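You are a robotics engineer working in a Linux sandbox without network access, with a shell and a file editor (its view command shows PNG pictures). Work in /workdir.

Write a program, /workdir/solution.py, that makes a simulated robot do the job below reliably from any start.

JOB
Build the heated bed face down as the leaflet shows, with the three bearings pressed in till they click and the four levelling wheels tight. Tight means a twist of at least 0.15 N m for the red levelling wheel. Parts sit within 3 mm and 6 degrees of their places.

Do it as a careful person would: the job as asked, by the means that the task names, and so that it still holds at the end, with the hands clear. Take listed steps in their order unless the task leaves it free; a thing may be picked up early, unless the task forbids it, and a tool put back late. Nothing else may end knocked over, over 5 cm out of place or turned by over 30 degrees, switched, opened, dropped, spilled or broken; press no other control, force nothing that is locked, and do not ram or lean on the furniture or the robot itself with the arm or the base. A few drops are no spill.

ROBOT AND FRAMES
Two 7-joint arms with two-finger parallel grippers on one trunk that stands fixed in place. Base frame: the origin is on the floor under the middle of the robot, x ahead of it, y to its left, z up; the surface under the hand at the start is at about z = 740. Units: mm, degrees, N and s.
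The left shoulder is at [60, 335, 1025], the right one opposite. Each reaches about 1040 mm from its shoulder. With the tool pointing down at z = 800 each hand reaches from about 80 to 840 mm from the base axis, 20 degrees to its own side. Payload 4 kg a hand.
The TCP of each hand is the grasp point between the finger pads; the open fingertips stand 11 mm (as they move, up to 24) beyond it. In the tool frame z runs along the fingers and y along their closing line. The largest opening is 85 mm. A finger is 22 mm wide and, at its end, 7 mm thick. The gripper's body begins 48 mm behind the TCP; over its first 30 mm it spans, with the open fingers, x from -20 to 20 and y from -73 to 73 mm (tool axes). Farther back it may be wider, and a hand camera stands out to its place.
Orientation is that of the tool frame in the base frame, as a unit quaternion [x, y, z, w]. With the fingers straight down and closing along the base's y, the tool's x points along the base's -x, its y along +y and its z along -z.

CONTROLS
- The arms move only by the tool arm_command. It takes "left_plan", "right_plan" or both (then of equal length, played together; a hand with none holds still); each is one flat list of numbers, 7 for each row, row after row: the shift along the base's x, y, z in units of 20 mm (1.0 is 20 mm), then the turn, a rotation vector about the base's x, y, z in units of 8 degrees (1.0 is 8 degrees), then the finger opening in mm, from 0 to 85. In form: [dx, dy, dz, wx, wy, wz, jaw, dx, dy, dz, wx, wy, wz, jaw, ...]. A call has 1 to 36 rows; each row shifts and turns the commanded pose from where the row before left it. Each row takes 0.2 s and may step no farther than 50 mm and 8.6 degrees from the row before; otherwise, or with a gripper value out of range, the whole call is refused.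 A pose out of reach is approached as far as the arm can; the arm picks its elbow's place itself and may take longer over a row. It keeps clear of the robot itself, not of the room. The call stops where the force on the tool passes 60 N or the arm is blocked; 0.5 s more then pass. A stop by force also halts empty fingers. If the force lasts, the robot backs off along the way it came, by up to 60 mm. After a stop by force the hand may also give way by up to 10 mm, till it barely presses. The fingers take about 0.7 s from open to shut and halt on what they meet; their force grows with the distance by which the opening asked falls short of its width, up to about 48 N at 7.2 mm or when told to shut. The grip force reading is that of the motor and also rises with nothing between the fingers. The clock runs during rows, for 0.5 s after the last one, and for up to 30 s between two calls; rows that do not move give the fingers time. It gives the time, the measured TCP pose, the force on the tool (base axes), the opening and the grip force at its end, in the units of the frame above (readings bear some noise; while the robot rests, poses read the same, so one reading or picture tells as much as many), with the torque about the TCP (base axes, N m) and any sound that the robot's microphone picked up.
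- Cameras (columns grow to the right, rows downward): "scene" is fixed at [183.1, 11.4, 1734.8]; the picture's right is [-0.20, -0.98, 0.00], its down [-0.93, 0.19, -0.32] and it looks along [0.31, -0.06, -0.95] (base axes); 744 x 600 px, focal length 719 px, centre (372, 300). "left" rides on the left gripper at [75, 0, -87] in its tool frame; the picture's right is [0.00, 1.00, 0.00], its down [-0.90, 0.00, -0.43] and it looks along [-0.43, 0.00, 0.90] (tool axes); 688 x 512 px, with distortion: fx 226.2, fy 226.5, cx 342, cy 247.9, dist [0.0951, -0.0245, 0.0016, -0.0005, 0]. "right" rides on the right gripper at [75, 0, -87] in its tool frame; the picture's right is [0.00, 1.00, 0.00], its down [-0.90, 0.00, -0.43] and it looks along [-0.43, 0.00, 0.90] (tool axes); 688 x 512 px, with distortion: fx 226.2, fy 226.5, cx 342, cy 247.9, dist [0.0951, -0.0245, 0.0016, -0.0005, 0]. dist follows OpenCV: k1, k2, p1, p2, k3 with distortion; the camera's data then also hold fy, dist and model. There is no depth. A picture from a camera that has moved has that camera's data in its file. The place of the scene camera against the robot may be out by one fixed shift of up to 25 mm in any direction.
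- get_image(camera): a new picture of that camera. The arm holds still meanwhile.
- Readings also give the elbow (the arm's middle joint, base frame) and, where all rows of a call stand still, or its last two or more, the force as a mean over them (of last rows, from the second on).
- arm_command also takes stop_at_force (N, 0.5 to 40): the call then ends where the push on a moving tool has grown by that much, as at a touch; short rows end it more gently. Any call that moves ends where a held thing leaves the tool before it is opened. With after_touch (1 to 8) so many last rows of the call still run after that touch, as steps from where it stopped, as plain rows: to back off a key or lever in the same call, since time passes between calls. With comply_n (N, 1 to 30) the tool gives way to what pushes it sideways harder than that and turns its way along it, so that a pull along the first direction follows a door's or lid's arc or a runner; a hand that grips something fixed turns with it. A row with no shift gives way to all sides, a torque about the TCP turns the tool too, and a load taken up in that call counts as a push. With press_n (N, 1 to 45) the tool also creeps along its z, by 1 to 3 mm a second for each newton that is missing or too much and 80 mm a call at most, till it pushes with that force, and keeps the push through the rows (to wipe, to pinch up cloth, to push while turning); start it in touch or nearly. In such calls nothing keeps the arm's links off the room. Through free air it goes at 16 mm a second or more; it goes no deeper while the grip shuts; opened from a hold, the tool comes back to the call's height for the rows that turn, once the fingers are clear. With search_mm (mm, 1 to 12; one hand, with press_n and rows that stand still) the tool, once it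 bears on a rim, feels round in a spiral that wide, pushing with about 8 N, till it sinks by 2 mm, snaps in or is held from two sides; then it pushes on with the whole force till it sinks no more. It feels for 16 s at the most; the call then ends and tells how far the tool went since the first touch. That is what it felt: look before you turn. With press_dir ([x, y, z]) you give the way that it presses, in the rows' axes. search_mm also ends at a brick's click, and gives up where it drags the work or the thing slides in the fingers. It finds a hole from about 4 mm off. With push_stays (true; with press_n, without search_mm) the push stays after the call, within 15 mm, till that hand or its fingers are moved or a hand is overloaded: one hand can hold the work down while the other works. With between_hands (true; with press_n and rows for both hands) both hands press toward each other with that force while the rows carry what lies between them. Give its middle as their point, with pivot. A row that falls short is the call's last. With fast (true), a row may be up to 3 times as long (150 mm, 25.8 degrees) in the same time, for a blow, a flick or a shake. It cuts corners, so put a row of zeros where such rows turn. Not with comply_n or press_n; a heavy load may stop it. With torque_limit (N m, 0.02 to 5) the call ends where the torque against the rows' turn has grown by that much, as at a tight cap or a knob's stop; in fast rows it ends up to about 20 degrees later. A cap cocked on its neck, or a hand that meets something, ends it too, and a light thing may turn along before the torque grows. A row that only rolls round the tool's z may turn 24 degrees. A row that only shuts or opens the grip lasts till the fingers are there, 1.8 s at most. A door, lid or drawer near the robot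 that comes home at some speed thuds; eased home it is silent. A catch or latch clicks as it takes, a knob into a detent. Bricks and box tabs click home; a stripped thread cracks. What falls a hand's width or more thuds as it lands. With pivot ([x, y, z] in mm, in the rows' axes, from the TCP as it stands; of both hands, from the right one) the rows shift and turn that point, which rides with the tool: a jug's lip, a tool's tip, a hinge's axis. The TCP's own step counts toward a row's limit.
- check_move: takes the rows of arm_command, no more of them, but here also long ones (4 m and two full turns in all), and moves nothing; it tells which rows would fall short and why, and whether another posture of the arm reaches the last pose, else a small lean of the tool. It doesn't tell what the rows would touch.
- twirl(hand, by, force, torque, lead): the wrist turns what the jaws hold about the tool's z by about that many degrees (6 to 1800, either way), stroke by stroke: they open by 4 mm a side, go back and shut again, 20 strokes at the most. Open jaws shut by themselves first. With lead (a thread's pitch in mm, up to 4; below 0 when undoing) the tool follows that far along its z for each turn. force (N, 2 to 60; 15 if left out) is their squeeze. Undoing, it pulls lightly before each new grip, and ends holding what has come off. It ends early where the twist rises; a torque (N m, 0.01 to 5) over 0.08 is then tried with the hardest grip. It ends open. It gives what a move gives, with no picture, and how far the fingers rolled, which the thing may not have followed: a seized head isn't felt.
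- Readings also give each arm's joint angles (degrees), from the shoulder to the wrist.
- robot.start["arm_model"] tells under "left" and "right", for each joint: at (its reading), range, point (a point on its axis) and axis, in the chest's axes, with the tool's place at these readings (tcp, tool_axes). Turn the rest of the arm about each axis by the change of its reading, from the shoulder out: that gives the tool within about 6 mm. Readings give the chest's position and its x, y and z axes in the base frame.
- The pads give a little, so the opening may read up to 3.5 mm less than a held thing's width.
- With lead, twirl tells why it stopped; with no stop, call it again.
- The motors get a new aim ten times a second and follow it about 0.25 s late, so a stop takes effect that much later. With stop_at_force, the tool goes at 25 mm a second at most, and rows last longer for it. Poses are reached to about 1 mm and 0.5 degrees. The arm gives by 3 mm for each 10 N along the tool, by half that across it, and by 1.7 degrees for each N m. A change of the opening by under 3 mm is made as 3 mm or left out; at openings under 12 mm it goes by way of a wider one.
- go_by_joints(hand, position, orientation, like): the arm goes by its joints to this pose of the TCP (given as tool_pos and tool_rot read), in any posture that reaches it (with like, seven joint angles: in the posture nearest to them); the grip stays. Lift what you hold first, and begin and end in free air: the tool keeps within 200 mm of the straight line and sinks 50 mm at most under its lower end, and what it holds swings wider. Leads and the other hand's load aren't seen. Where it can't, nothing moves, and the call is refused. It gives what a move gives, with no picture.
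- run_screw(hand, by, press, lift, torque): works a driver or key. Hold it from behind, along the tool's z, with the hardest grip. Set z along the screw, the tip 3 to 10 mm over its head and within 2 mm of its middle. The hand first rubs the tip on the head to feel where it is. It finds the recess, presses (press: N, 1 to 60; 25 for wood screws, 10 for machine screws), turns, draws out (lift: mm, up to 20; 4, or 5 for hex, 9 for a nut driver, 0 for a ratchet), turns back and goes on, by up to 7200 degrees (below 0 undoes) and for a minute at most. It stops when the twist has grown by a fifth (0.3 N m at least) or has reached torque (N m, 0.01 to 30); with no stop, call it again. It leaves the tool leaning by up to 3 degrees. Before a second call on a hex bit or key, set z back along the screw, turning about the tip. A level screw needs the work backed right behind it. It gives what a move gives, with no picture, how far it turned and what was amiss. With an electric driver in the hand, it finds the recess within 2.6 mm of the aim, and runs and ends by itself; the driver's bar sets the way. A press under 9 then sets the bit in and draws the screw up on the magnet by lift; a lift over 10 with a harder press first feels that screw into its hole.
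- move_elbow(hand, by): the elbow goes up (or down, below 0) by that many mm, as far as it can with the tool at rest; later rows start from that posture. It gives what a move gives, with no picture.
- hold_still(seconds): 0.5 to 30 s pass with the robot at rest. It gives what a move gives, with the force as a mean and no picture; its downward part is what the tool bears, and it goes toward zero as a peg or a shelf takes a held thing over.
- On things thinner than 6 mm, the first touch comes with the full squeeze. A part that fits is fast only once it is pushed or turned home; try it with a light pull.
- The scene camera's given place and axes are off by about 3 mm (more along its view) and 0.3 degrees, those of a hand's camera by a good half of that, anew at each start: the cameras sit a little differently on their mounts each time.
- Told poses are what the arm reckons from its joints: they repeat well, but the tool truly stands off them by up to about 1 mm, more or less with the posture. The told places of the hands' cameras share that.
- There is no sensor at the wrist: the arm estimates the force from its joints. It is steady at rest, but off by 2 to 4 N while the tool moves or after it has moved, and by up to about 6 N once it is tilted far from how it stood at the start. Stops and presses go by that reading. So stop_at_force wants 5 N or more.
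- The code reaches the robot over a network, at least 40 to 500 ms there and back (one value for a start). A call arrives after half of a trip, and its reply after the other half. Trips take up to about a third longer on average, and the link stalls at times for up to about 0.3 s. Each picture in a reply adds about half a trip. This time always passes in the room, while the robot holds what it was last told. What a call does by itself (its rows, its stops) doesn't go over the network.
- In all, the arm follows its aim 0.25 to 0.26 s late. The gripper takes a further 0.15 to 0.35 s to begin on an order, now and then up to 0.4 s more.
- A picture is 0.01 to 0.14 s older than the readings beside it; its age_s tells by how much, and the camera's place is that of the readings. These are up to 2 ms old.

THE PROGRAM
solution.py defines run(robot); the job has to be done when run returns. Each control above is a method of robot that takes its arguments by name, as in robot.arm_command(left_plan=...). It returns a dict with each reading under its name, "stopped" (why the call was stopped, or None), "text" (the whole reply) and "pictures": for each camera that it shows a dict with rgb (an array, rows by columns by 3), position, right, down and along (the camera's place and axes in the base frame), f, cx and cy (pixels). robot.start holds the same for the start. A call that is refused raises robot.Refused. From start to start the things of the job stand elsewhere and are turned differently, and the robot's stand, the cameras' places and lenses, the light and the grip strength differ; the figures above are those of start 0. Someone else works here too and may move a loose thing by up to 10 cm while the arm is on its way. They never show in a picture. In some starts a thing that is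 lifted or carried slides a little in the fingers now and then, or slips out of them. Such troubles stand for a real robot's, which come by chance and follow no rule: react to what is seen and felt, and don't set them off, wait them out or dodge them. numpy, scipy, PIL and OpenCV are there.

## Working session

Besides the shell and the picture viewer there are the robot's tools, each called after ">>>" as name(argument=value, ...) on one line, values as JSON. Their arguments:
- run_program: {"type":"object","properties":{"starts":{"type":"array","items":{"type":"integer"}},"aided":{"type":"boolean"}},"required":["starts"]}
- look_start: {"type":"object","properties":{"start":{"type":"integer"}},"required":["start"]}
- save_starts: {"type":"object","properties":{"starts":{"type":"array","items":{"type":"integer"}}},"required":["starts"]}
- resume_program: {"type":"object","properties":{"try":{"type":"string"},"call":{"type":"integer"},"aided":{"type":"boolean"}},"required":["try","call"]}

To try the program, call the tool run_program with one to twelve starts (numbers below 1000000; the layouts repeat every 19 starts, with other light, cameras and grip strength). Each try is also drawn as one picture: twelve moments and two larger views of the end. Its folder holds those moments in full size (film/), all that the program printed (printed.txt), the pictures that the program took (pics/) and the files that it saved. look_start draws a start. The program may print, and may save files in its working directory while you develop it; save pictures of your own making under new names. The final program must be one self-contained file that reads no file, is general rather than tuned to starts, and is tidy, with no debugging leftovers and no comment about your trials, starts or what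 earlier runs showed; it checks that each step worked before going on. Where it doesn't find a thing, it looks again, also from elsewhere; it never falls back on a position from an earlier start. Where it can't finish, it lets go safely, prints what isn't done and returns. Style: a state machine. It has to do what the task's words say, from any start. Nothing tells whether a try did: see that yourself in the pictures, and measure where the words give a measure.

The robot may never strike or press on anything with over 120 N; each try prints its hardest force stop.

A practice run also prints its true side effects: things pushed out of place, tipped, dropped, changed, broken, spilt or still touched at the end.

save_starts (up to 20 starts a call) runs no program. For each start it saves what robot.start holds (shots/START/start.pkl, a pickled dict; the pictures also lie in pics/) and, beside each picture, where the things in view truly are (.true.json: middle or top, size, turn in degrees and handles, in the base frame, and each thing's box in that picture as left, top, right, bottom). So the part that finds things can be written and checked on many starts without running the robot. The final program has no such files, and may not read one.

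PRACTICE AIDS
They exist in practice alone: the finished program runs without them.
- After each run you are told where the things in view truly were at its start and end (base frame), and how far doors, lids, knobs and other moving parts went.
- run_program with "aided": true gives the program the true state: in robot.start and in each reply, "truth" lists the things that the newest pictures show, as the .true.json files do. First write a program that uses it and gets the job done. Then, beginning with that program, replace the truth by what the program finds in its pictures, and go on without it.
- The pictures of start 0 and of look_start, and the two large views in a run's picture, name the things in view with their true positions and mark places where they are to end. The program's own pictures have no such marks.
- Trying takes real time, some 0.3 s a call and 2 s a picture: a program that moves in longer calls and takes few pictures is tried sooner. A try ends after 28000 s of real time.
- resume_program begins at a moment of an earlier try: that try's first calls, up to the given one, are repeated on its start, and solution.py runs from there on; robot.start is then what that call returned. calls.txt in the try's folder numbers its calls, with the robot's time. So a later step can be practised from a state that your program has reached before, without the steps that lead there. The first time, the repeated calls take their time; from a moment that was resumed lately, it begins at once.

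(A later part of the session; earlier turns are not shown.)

```bash
cd /workdir/dev && wc -l p*.py && cat p3_see.py && cat t25.py
```

```text
    12 p0_head.py
   143 p1_geo.py
   140 p2_parts.py
   502 p3_see.py
   133 p4_arm.py
   246 p5_bench.py
   190 p6_plan.py
   532 p7_hands.py
   228 p8_job.py
  2126 total


# ---------------------------------------------------------------- pictures

MAT_CHROMA = np.array([-0.19, -0.08])
# Hue, its tolerance, and the least and greatest saturation, in the plane of log(red/green), log(blue/green).
COLOURS = {"red": (-4, 20, 0.42, 9), "orange": (-42, 19, 0.58, 9), "cork": (-54, 22, 0.24, 0.85),
           "blue": (122, 28, 0.33, 9), "green": (-146, 22, 0.38, 9), "grey": (118, 48, 0.035, 0.36),
           "mat": (-157, 38, 0.08, 0.45), "wood": (-55, 45, 0.035, 0.26)}


def chroma_of(rgb):
    logs = np.log(rgb + 6.0)
    return logs[..., [0, 2]] - logs[..., 1:2]


def white_balance(rgb):
    """Channel gains that give the cutting mat its known colour."""
    patch = cv2.blur(rgb[20:rgb.shape[0] // 2].astype(np.float32), (5, 5)).reshape(-1, 3)
    chroma = chroma_of(patch[(patch[:, 1] > 60) & (patch[:, 1] < 245)])
    mat = chroma[(np.abs(chroma - [-0.3, -0.11]) < [0.2, 0.22]).all(1)]
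    if len(mat) < 2000:
        return np.ones(3)
    red, blue = np.exp(MAT_CHROMA - np.median(mat, 0))
    return np.array([red, 1.0, blue])


def ramp(values, start, end):
    return np.clip((values - start) / (end - start), 0, 1)


def filled(point_sets, shape):
    """Mask of the convex hulls of sets of points (column, row)."""
    mask = np.zeros(shape, np.uint8)
    for points in point_sets:
        cv2.fillConvexPoly(mask, np.round(cv2.convexHull(points.astype(np.float32)) * 8).astype(np.int32), 1, shift=3)
    return mask > 0


def grown(mask, by):
    return cv2.dilate(mask.view(np.uint8), cv2.getStructuringElement(cv2.MORPH_ELLIPSE, (2 * by + 1, 2 * by + 1))) > 0


def shrunk(mask, by):
    return ~grown(~mask, by)


def centroid(mask):
    return np.array([columns.mean(), rows.mean()]) if len(rows) else np.zeros(2)


class View:
    """A picture of a hand camera, with the pose of the tool and the corrected pose of the camera."""

    def __init__(self, picture, opening, mount, gains):
        self.opening = opening
        self.focal = np.array([picture["f"], picture.get("fy", picture["f"])], float)
        self.centre = np.array([picture["cx"], picture["cy"]], float)
        self.dist = np.array(picture.get("dist", np.zeros(5)), float)
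        self.rgb = cv2.GaussianBlur(picture["rgb"].astype(np.float32) * np.float32(gains), (0, 0), 0.6)
        self.size = self.rgb.shape[1::-1]
        axes = np.array([picture["right"], picture["down"], picture["along"]], float)
        R = Rotation.from_matrix(axes.T @ CAMERA_AXES).as_matrix()
        self.tool = Pose(np.asarray(picture["position"], float) - R @ CAMERA_AT, R)
        self.set_mount(mount)
        self.hidden = self.cover([self.tool(s) for s in gripper_solids(opening)], 1)
        self.layers = {}

    def set_mount(self, mount):
        self.camera = self.tool * Pose(CAMERA_AT + mount[:3], turn(mount[3:]) @ CAMERA_AXES.T)

    def project(self, points):
        local = (np.asarray(points, float) - self.camera.p) @ self.camera.R
        flat = local[..., :2] / np.maximum(local[..., 2:], 1.0)
        length = np.maximum(np.linalg.norm(flat, axis=-1, keepdims=True), 1.9)
        return self.centre + self.focal * self.distort(flat * 1.9 / length) * np.minimum(length / 1.9, 5.0)

    def distort(self, flat):
        k1, k2, p1, p2, k3 = self.dist
        x, y = flat[..., 0], flat[..., 1]
        r2 = x * x + y * y
        scale = 1 + r2 * (k1 + r2 * (k2 + r2 * k3))
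        return np.stack([x * scale + 2 * p1 * x * y + p2 * (r2 + 2 * x * x),
                         y * scale + p1 * (r2 + 2 * y * y) + 2 * p2 * x * y], -1)

    def ground(self, pixels, z):
        """The points at height z that the pixels show."""
        target = (np.asarray(pixels, float) - self.centre) / self.focal
        flat = target
        for _ in range(12):
            flat = flat + 0.8 * (target - self.distort(flat))
        rays = np.concatenate([flat, np.ones_like(flat[..., :1])], -1) @ self.camera.R.T
        return self.camera.p + rays * (z - self.camera.p[2]) / np.minimum(rays[..., 2:], -1e-3)

    def inside(self, pixels, margin=3):
        return np.all((pixels >= margin) & (pixels <= np.array(self.size) - 1 - margin), axis=-1)

    def cover(self, solids, grow=0):
        """Mask of the pixels that the convex solids fill."""
        return grown(filled([self.project(solid) for solid in solids], self.size[::-1]), grow)

    @staticmethod
    def sample(layer, pixels):
        pixels = pixels.astype(np.float32)
        grid = pixels if pixels.ndim == 3 else pixels[None]
        if grid.size == 0:
            return np.zeros(pixels.shape[:-1] + layer.shape[2:], np.float32)
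        values = cv2.remap(layer, grid[..., 0], grid[..., 1], cv2.INTER_LINEAR, borderMode=cv2.BORDER_REPLICATE)
        return values if pixels.ndim == 3 else values[0]

    def open_to(self, pixels, hidden=None):
        hidden = self.hidden if hidden is None else self.hidden | hidden
        return self.inside(pixels) & (self.sample(hidden.view(np.uint8), pixels) == 0)

    def layer(self, name):
        """Brightness, or how much each pixel has the named colour (0 to 1)."""
        if name not in self.layers:
            if name == "light":
                self.layers[name] = self.rgb.mean(2)
            elif name == "chroma":
                a, b = np.moveaxis(chroma_of(cv2.GaussianBlur(self.rgb, (0, 0), 0.6)), -1, 0)
                self.layers[name] = np.degrees(np.arctan2(b, a)), np.hypot(a, b)
            elif name == "pale":
                self.layers[name] = (1 - self.layer("mat")) * ramp(self.layer("chroma")[1], 0.24, 0.14)
            else:
                hue, saturation = self.layer("chroma")
                wanted, tolerance, least, most = COLOURS[name]
                self.layers[name] = (ramp(np.abs(wrap(hue - wanted)), 1.25 * tolerance, 0.75 * tolerance)
                                     * ramp(saturation, 0.75 * least, 1.25 * least)
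                                     * ramp(saturation, 1.15 * most, 0.85 * most)).astype(np.float32)
        return self.layers[name]

    def single_out(self, colour, dark, bright):
        """Where the ground is colourless too, keeps of a colour only the patches of another tone."""
        def filtered(layer, operation, width):
            size = int(width * self.focal[0] / (self.camera.p[2] - BENCH)) | 1
            return cv2.morphologyEx(layer, operation, cv2.getStructuringElement(cv2.MORPH_ELLIPSE, (size, size)))

        light = cv2.GaussianBlur(self.layer("light"), (0, 0), 1.0) + 5
        on_bright = ramp(light / filtered(light, cv2.MORPH_CLOSE, 30), 0.86, 0.76)
        on_dark = ramp(light / np.median(np.append(light[dark & ~bright & (self.layer("pale") > 0.5)], 60)), 1.15, 1.4)
        layer = np.float32(self.layer(colour) * np.select([bright, dark], [on_bright, on_dark], 1.0))
        self.layers[colour] = filtered(filtered(layer, cv2.MORPH_OPEN, 3), cv2.MORPH_CLOSE, 7)


def carried(pose, edges):
    return np.c_[pose(edges[:, :3]), edges[:, 3:] @ pose.R.T]


def find_edges(view, edges, reach, colour=None, hidden=None):
    """Looks across each edge sample for its step in the picture: to the brighter side, or into the colour.

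    Gives which samples are in sight, which were found, and for all their pixels and normals.
    """
    pixels = view.project(edges[:, :3])
    if len(edges) == 0:
        return np.zeros(0, bool), np.zeros(0, bool), pixels, pixels
    along = unit(view.project(edges[:, :3] + 0.3 * edges[:, 3:]) - pixels)
    normals = np.c_[along[:, 1], -along[:, 0]]
    steps = np.arange(-reach - 1, reach + 1.01, 0.5)
    across = pixels[:, None] + steps[:, None] * normals[:, None]
    half = 0.6 * normals[:, None]
    change = view.sample(view.rgb, across + half) - view.sample(view.rgb, across - half)
    if colour is None:
        slopes, weights = change.mean(2), 1.0
    else:
        layer = view.layer(colour)
        slopes = np.linalg.norm(change, axis=2) / 1.5
        weights = ramp(view.sample(layer, across + 3 * half) - view.sample(layer, across - 3 * half), 0.15, 0.8)[:, 1:-1]
    slopes = ndimage.convolve1d(slopes, [0.25, 0.5, 0.25], axis=1, mode="nearest")
    peaks = (slopes[:, 1:-1] >= slopes[:, :-2]) & (slopes[:, 1:-1] > slopes[:, 2:])
    merit = np.where(peaks, slopes[:, 1:-1], 0) * weights * np.exp(-0.5 * (steps[1:-1] / reach) ** 2)
    best, rows = merit.argmax(1) + 1, np.arange(len(edges))
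    before, peak, after = slopes[rows, best - 1], slopes[rows, best], slopes[rows, best + 1]
    offsets = steps[best] + np.clip(0.25 * (before - after) / np.minimum(before - 2 * peak + after, -1e-6), -0.5, 0.5)
    seen = view.open_to(pixels + normals, hidden) & view.open_to(pixels - normals, hidden)
    return seen, seen & (merit.max(1, initial=0) > 2.5), pixels + offsets[:, None] * normals, normals


def outline(view, shape, pose):
    """Edge samples, in the part's frame, along its outline as this view shows it."""
    if not shape.colour:
        return np.zeros((0, 6))
    corners = [view.project(pose(solid)) for solid in shape.solids]
    hulls = [cv2.convexHull(c.astype(np.float32), clockwise=True, returnPoints=False)[:, 0] for c in corners]
    samples = []
    for k, (solid, pixels, hull) in enumerate(zip(shape.solids, corners, hulls)):
        ring = np.r_[hull, hull[:1]]
        run = np.r_[0, np.cumsum(np.linalg.norm(np.diff(pixels[ring], axis=0), axis=1))]
        marks = np.arange(0.5, run[-1], max(1.5, run[-1] / 160))
        side = np.searchsorted(run, marks) - 1
        part = ((marks - run[side]) / (run[side + 1] - run[side]))[:, None]
        a, b = solid[ring[side]], solid[ring[side + 1]]
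        edges = np.c_[a + (b - a) * part, unit(b - a)]
        spots = view.project(pose(edges[:, :3]))
        along = unit(pixels[ring[side + 1]] - pixels[ring[side]])
        beyond = spots + np.c_[-along[:, 1], along[:, 0]]
        keep = np.ones(len(edges), bool)
        for j, (other, other_hull) in enumerate(zip(corners, hulls)):
            if j != k:
                polygon = other[other_hull]
                sides, offsets = np.roll(polygon, -1, 0) - polygon, beyond[:, None] - polygon
                keep &= (sides[:, 0] * offsets[..., 1] - sides[:, 1] * offsets[..., 0] > 0).any(1)
        samples.append(edges[keep])
    return np.vstack(samples)


class Sighting:
    """A part's pose as fitted to a picture; support is the share of its visible edges that agree with it."""

    def __init__(self, view, pose, support, count, spread):
        self.pose, self.support, self.count, self.spread = pose, support, count, spread
        self.distance = float(np.linalg.norm(pose.p - view.camera.p))
        self.merit = support


ON_BENCH = (20, 20, 0.01, 0.01, 0.01, 30)


def fit_to_all(views, masks, shape, pose, freedom, reaches, frame=None):
    """Fits a part's edges to the pictures. freedom tells how far it may shift and turn along the frame's axes.

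    Blur makes bright things look a little larger, so each kind of edge may also swell as a whole.
    """
    axes = np.eye(3) if frame is None else frame
    centre = pose([0, 0, shape.height / 2])
    stiffness = np.diag(1 / np.r_[freedom, 0.4, 0.4] ** 2)
    if shape.period == 0 and frame is None:
        stiffness[5, 5] = 1e4

    def posed(x):
        R = turn(axes @ x[3:6])
        return Pose(centre + axes @ x[:3] + R @ (pose.p - centre), R @ pose.R)

    def misses(x):
        now = posed(x)
        return np.concatenate([((view.project(now(points)) - pixels) * normals).sum(1) + x[kind]
                               for view, kind, points, pixels, normals in pairs])

    slack = shape.rough * views[0].focal[0] / np.linalg.norm(centre - views[0].camera.p)
    x, normal, in_sight = np.zeros(8), stiffness, 0
    for reach in reaches:
        now, pairs, in_sight = posed(x), [], 0
        for view, hidden in zip(views, masks):
            for kind, edges, colour in ((6, shape.marks, None), (7, outline(view, shape, now), shape.colour)):
                seen, found, pixels, normals = find_edges(view, carried(now, edges), reach + slack, colour, hidden)
                pairs.append((view, kind, edges[found, :3], pixels[found], normals[found]))
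                in_sight += int(seen.sum())
        for scale in (reach / 2, reach / 3, reach / 4):
            miss = misses(x)
            slope = np.stack([(misses(x + 0.02 * step) - miss) / 0.02 for step in np.eye(8)], 1)
            weighted = slope.T / (1 + (miss / (scale + 2 * slack)) ** 2) / 0.8 ** 2
            normal = weighted @ slope + stiffness
            x = x - np.linalg.solve(normal, weighted @ miss + stiffness @ x)
    count = int((np.abs(misses(x)) < 0.8 + slack).sum())
    return Sighting(views[0], posed(x), count / max(in_sight, 1), count, np.sqrt(np.diag(np.linalg.inv(normal))))


def fit(view, shape, pose, freedom=ON_BENCH, reaches=(5, 3, 2, 1.5), hidden=None, frame=None):
    return fit_to_all([view], [hidden], shape, pose, freedom, reaches, frame)


def colour_match(view, shape, pose, hidden):
    """How well the part's colour fills its outline and stops there (0 to 1), and how much of it is in sight."""
    corners = [view.project(pose(solid)) for solid in shape.solids]
    low = np.floor(np.vstack(corners).min(0)).astype(int) - 8
    size = np.ceil(np.vstack(corners).max(0)).astype(int) + 8 - low
    if size.max() > 600:
        return 0.0, 0.0
    pixels = np.stack(np.meshgrid(np.arange(size[0]), np.arange(size[1])), -1) + low
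    colour, seen = view.sample(view.layer(shape.colour), pixels), view.open_to(pixels, hidden)
    body = filled([c - low for c in corners], size[::-1])
    core, halo = shrunk(body, 1) & seen, grown(body, 5) & ~grown(body, 2) & seen
    if core.sum() < 10 or halo.sum() < 10:
        return 0.0, 0.0
    return float(colour[core].mean() - colour[halo].mean()), float(seen[body].mean())


def guess_by_colour(view, shape, rests, hidden):
    """Poses that explain the blobs of the part's colour; rests are the ways that it may lie, at the origin."""
    blobs = (view.layer(shape.colour) > 0.5) & ~view.hidden & ~hidden
    count, labels, boxes, centres = cv2.connectedComponentsWithStats(shrunk(grown(blobs, shape.gaps), shape.gaps).view(np.uint8))
    guesses = []
    for k in range(1, count):
        if boxes[k, 4] < 25 or not on_bench(view.ground(centres[k], BENCH + shape.height / 2)):
            continue
        low = np.maximum(boxes[k, :2] - boxes[k, 2:4].max() // 2, 0)
        high = boxes[k, :2] + boxes[k, 2:4] + boxes[k, 2:4].max() // 2
        window = np.s_[low[1]:high[1], low[0]:high[0]]
        blob, free = (labels[window] == k) & blobs[window], ~view.hidden[window] & ~hidden[window]
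        middle, trials = centroid(blob), []
        for rest in rests:
            inner = rest(np.vstack(shape.solids).mean(0))
            pose = rest.moved(view.ground(middle + low, inner[2]) - inner)
            body = filled([view.project(pose(solid)) - low for solid in shape.solids], blob.shape) & free
            if 0.3 < blob.sum() / max(body.sum(), 1) < 2.2:
                pose = pose.moved(view.ground(middle + low, inner[2]) - view.ground(centroid(body) + low, inner[2]))
                body = filled([view.project(pose(solid)) - low for solid in shape.solids], blob.shape) & free
                trials.append(((body & blob).sum() / (body | blob).sum(), pose))
        trials.sort(key=lambda trial: -trial[0])
        guesses += [pose for overlap, pose in trials[:4] if overlap > 0.4]
    return guesses


def guess_by_marks(view, shape, near, radius, yaws, hidden, z):
    """The poses, with the origin at height z, at which the part's marks best match a top view of the bench."""
    step = 2.0
    n = fft.next_fast_len(int(2 * (radius + np.linalg.norm(shape.marks[:, :2], axis=1).max()) / step) + 4)
    x, y = np.meshgrid((np.arange(n) - n / 2) * step + near[0], (np.arange(n) - n / 2) * step + near[1])
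    pixels = view.project(np.stack([x, y, np.full_like(x, z + shape.marks[:, 2].mean())], -1))
    down, across = np.gradient(cv2.GaussianBlur(np.log(view.sample(view.layer("light"), pixels) + 10), (0, 0), 0.7))
    slopes = (across + 1j * down) / np.sqrt(across ** 2 + down ** 2 + 0.05 ** 2) * view.open_to(pixels, hidden)
    spectrum, allowed = fft.fft2(slopes.astype(np.complex64)), np.maximum(abs(x - near[0]), abs(y - near[1])) <= radius
    trials = []
    for yaw in yaws:
        edges = carried(Pose([0, 0, 0], spin(yaw)), shape.marks)
        cells = np.round(edges[:, :2] / step).astype(int) % n
        kernel = np.zeros((n, n), np.complex64)
        np.add.at(kernel, (cells[:, 1], cells[:, 0]), -edges[:, 4] + 1j * edges[:, 3])
        scores = fft.ifft2(spectrum * fft.fft2(kernel).conj()).real * allowed
        best = scores.argmax()
        trials.append((scores.flat[best], Pose([x.flat[best], y.flat[best], z], spin(yaw))))
    trials.sort(key=lambda trial: -trial[0])
    return [pose for _, pose in trials[:4]]


def share_in_sight(view, shape, pose, hidden=None):
    corners = pose(np.vstack(shape.solids))
    return float(view.open_to(view.project(np.vstack([corners, (corners + corners.mean(0)) / 2])), hidden).mean())


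def judged(view, shape, guess, hidden, freedom=ON_BENCH):
    """Fits a guess, and weighs it by its edges, its colour and the spots that tell its ends apart."""
    sighting = fit(view, shape, guess, freedom, (6, 4, 2.5, 1.5), hidden)
    if shape.colour:
        match, shown = colour_match(view, shape, sighting.pose, hidden)
        sighting.merit *= ramp(match, 0.2, 0.7) * ramp(shown, 0.45, 0.8)
    else:
        sighting.merit *= ramp(sighting.count / len(shape.marks), 0.1, 0.4)
    if shape.clue:
        spots = view.project(sighting.pose(shape.clue))
        light, dark = view.sample(view.layer("light"), spots) + 5
        sighting.merit *= ramp(light / dark, 1.0, 1.4) if view.open_to(spots, hidden).all() else 0.6
    return sighting


def sits(view, shape, pose, hidden=None):
    """Whether the picture shows the part at that pose."""
    hidden = view.hidden if hidden is None else hidden
    sighting = fit(view, shape, pose, (3, 3, 0.01, 0.01, 0.01, 5), (6, 4, 2.5, 1.5), hidden)
    skew = abs(wrap(sighting.pose.yaw - pose.yaw)) if shape.period else 0.0
    match, _ = colour_match(view, shape, sighting.pose, hidden)
    dbg('  check', (pose.inverse() * sighting.pose).p, 'skew %.1f sup %.2f match %.2f' % (skew, sighting.support, match))
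    return apart(sighting.pose.p, pose.p) < 2.2 and (skew < 4 or shape is BRACKET) and sighting.support > 0.35 and match > 0.12


def search(view, shape, hidden, near, radius, rests=None):
    """Sightings of the shape within a radius of a place, the best first, one for each spot."""
    guesses = []
    if shape in (PLATE, CARRIAGE, TRAY):
        guesses += guess_by_marks(view, shape, near, min(radius, 400), np.arange(0, 180, 3.0), hidden, BENCH)
        guesses += [pose.moved(by=180 * UP) for pose in guesses if shape.period > 180]
    if shape.colour:
        rests = rests or [Pose([0, 0, BENCH], spin(yaw)) for yaw in np.arange(0, max(shape.period, 1), 7.5)]
        guesses += guess_by_colour(view, shape, rests, hidden)
    kept = []
    for sighting in sorted((judged(view, shape, guess, hidden) for guess in guesses if apart(guess.p, near) < 1.5 * radius),
                           key=lambda sighting: -sighting.merit):
        if sighting.merit > 0.35 and all(apart(shape.middle(sighting.pose), shape.middle(other.pose)) > 14 for other in kept):
            kept.append(sighting)
    return kept


def vote(views, shape, near, radius, masks):
    """Poses of the shape that the views agree on, the surest first, each as the nearest camera saw it."""
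    found = [search(view, shape, mask, near, radius) for view, mask in zip(views, masks)]
    ranked = []
    for sighting in sorted(itertools.chain(*found), key=lambda sighting: sighting.distance / sighting.merit):
        middle = shape.middle(sighting.pose)
        if all(apart(middle, shape.middle(pose)) > 22 for _, pose in ranked):
            score = 0.0
            for view, mask, others in zip(views, masks, found):
                merits = [other.merit for other in others if apart(middle, shape.middle(other.pose)) < 22]
                plain = share_in_sight(view, shape, sighting.pose, mask) > 0.95 and np.linalg.norm(middle - view.camera.p) < 450
                score += max(merits, default=-0.4 * plain)
            ranked.append((score, sighting.pose))
    return [pose for score, pose in sorted(ranked, key=lambda entry: -entry[0]) if score > 0.3]


class Silhouettes:
    """One part's colour in several pictures, from which its pose in space can be told however it lies."""

    def __init__(self, shape, views, masks, floor):
        self.floor = floor
        self.shape, self.views, self.masks = shape, views, [mask | view.hidden for view, mask in zip(views, masks)]
        self.worths = [np.where(mask, 0, 2 * view.layer(shape.colour) - 1) for view, mask in zip(views, self.masks)]

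    def spots(self, near, radius):
        """The middles of the places that show the colour from all sides."""
        steps = np.arange(-radius, radius + 1, 4.0)
        points = np.stack(np.meshgrid(near[0] + steps, near[1] + steps, np.arange(8, 50, 4.0)), -1)
        points[..., 2] += self.floor(points)
        sights, votes = 0.7, 0.0
        for view, mask in zip(self.views, self.masks):
            pixels = view.project(points.reshape(len(steps), -1, 3))
            seen, colour = view.open_to(pixels, mask), cv2.GaussianBlur(view.layer(self.shape.colour), (0, 0), 2.0)
            sights, votes = sights + seen, votes + seen * view.sample(colour, pixels)
        weights = ndimage.uniform_filter((votes / sights).reshape(points.shape[:3]), 3, mode="nearest") ** 4
        points, weights = points[weights > 0.02], weights[weights > 0.02]
        spots = []
        while len(points) and len(spots) < 6:
            spot = points[np.argmax(weights * np.exp(-np.linalg.norm((points - near)[:, :2], axis=1) / radius))]
            for _ in range(4):
                close = np.linalg.norm((points - spot)[:, :2], axis=1) < self.shape.radius + 4
                spot = np.average(points[close], 0, weights[close])
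            spots.append(spot)
            points, weights = points[~close], weights[~close]
        return spots

    def gain(self, rest, pose):
        """How many pixels of the colour the part would cover, less the others that it would."""
        total = 0.0
        for view, worth in zip(self.views, self.worths):
            corners = [view.project(pose(solid)) for solid in rest.solids]
            low = np.clip(np.vstack(corners).min(0).astype(int), 0, np.array(view.size) - 1)
            high = np.maximum(np.vstack(corners).max(0).astype(int), low) + 2
            window = worth[low[1]:high[1], low[0]:high[0]]
            total += window[filled([c - low for c in corners], window.shape)].sum()
        return total

    def sunk(self, rest, pose):
        """How deep the part would lie in what bears it."""
        return max(self.floor(rest.middle(pose)) - pose(np.vstack(rest.solids))[:, 2].min(), 0)

    def guesses(self, rest, spot):
        """Poses of one rest near the spot that cover the colour well."""
        middle = np.vstack(rest.solids).mean(0)

        def posed(x):
            R = turn([x[3], x[4], 0]) @ spin(x[5])
            return Pose(x[:3] - R @ middle, R)

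        def merit(x):
            pose = posed(x)
            gain = self.gain(rest, pose)
            return gain - abs(gain) * (0.004 * np.hypot(x[3], x[4]) + 0.05 * self.sunk(rest, pose))

        starts = [np.r_[spot, 0, 0, yaw] for yaw in np.arange(0, max(rest.period, 1), 15)]
        for x in sorted(starts, key=merit)[-3:]:
            best = merit(x)
            for size in [6] * 3 + [3] * 3 + [1.5] * 2:
                for move in np.vstack([np.eye(6), -np.eye(6)]) * size * [1, 1, 1, 3, 3, 3]:
                    best, x = max((best, x), (merit(x + move), x + move), key=lambda trial: trial[0])
            yield posed(x)

    def judge(self, rest, pose, freedom):
        """Fits a pose to the edges; gives how well edges and colour agree with the result (0 to 1), and that."""
        support = 0.7
        # Steel mirrors its surroundings, so that its outline says little.
        if rest is not BEARING:
            sighting = fit_to_all(self.views, self.masks, rest, pose, freedom, (5, 3, 2, 1.5))
            pose, support = sighting.pose, sighting.support
        matches, shown = np.transpose([colour_match(view, rest, pose, mask) for view, mask in zip(self.views, self.masks)])
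        merit = support * (matches @ shown) / max(shown.sum(), 2.0) * ramp(self.sunk(rest, pose), 7, 2.5)
        dbg('    rest', self.shape.rests.index(rest), rest.middle(pose), 'yaw %.0f' % pose.yaw, pose.lean[:2], 'sup %.2f merit %.2f' % (support, merit), matches)
        return merit * ramp(np.linalg.norm(pose.lean), 150 if rest.tipped else 400, 0), rest, pose

    def finds(self, near, radius, homes):
        """The merit, rest and pose of each find within a radius of a place; its homes are likelier than other poses."""
        for spot in self.spots(near, radius):
            for rest in self.shape.rests:
                yield from (self.judge(rest, guess, (4, 4, 4, 6, 6, 10)) for guess in self.guesses(rest, spot))
        for home in homes:
            if apart(home.p, near) < radius:
                merit, rest, pose = self.judge(self.shape, home, (1, 1, 1, 0.01, 0.01, 10))
                yield merit + min(merit, 0.1), rest, pose


def calibrate(views, plate):
    """Finds how the camera sits on its mount from several pictures of the bare plate; gives that and the plate's pose."""
    def plate_in(x, k):
        return Pose(plate.p + [x[6], x[7], 0] + x[10 + 3 * k:13 + 3 * k], spin(x[8]) @ plate.R)

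    def misses(x, finds):
        errors = [x / spreads]
        for k, (view, (_, found, pixels, normals)) in enumerate(zip(views, finds)):
            view.set_mount(x[:6])
            offsets = view.project(plate_in(x, k)(PLATE.marks[found, :3])) - pixels[found]
            miss = (offsets * normals[found]).sum(1) + x[9]
            errors.append(miss / np.sqrt(1 + np.abs(miss) / 0.4) / 0.6)
        return np.concatenate(errors)

    spreads = np.r_[[1.7] * 3, [0.4] * 3, 10, 10, 10, 0.4, [0.25] * 3 * len(views)]
    x = np.zeros(len(spreads))
    for reach in (7, 4, 2.5, 1.5):
        for view in views:
            view.set_mount(x[:6])
        finds = [find_edges(view, carried(plate_in(x, k), PLATE.marks), reach) for k, view in enumerate(views)]
        x = least_squares(misses, x, args=(finds,), x_scale=spreads, max_nfev=12).x
    support = sum(found.sum() for _, found, _, _ in finds) / max(sum(seen.sum() for seen, _, _, _ in finds), 1)
    return x[:6], Pose(plate.p + [x[6], x[7], 0], spin(x[8]) @ plate.R), support
from lib import *
run=sys.argv[1]; R=Run('/workdir/runs/'+run); S=pickle.load(open(f'/workdir/runs/{run}/states.pkl','rb'))
c1=min(k for k,v in S.items() if v[0]=='lay_pads'); pics=[i for i in R.pics if i<=c1][-10:]
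for i in pics:
    h=R.L[i][1]['camera']; d=R.L[i-1][2]; p=R.L[i][2]['pictures'][h]; v=R.view(i)
    print(i,h,d[h+'_tool_pos'],v.tool.p,'lean',lean_of(-v.tool.R[:,2]),'age',p.get('age_s'),d[h+'_joint angles'],[(t['centre'],t['yaw']) for t in R.L[i][2].get('truth',[]) if 'plate' in t['name']])
save('/tmp/a.png',tile([R.view(i).rgb*1.2 for i in pics[5:]],3))
```

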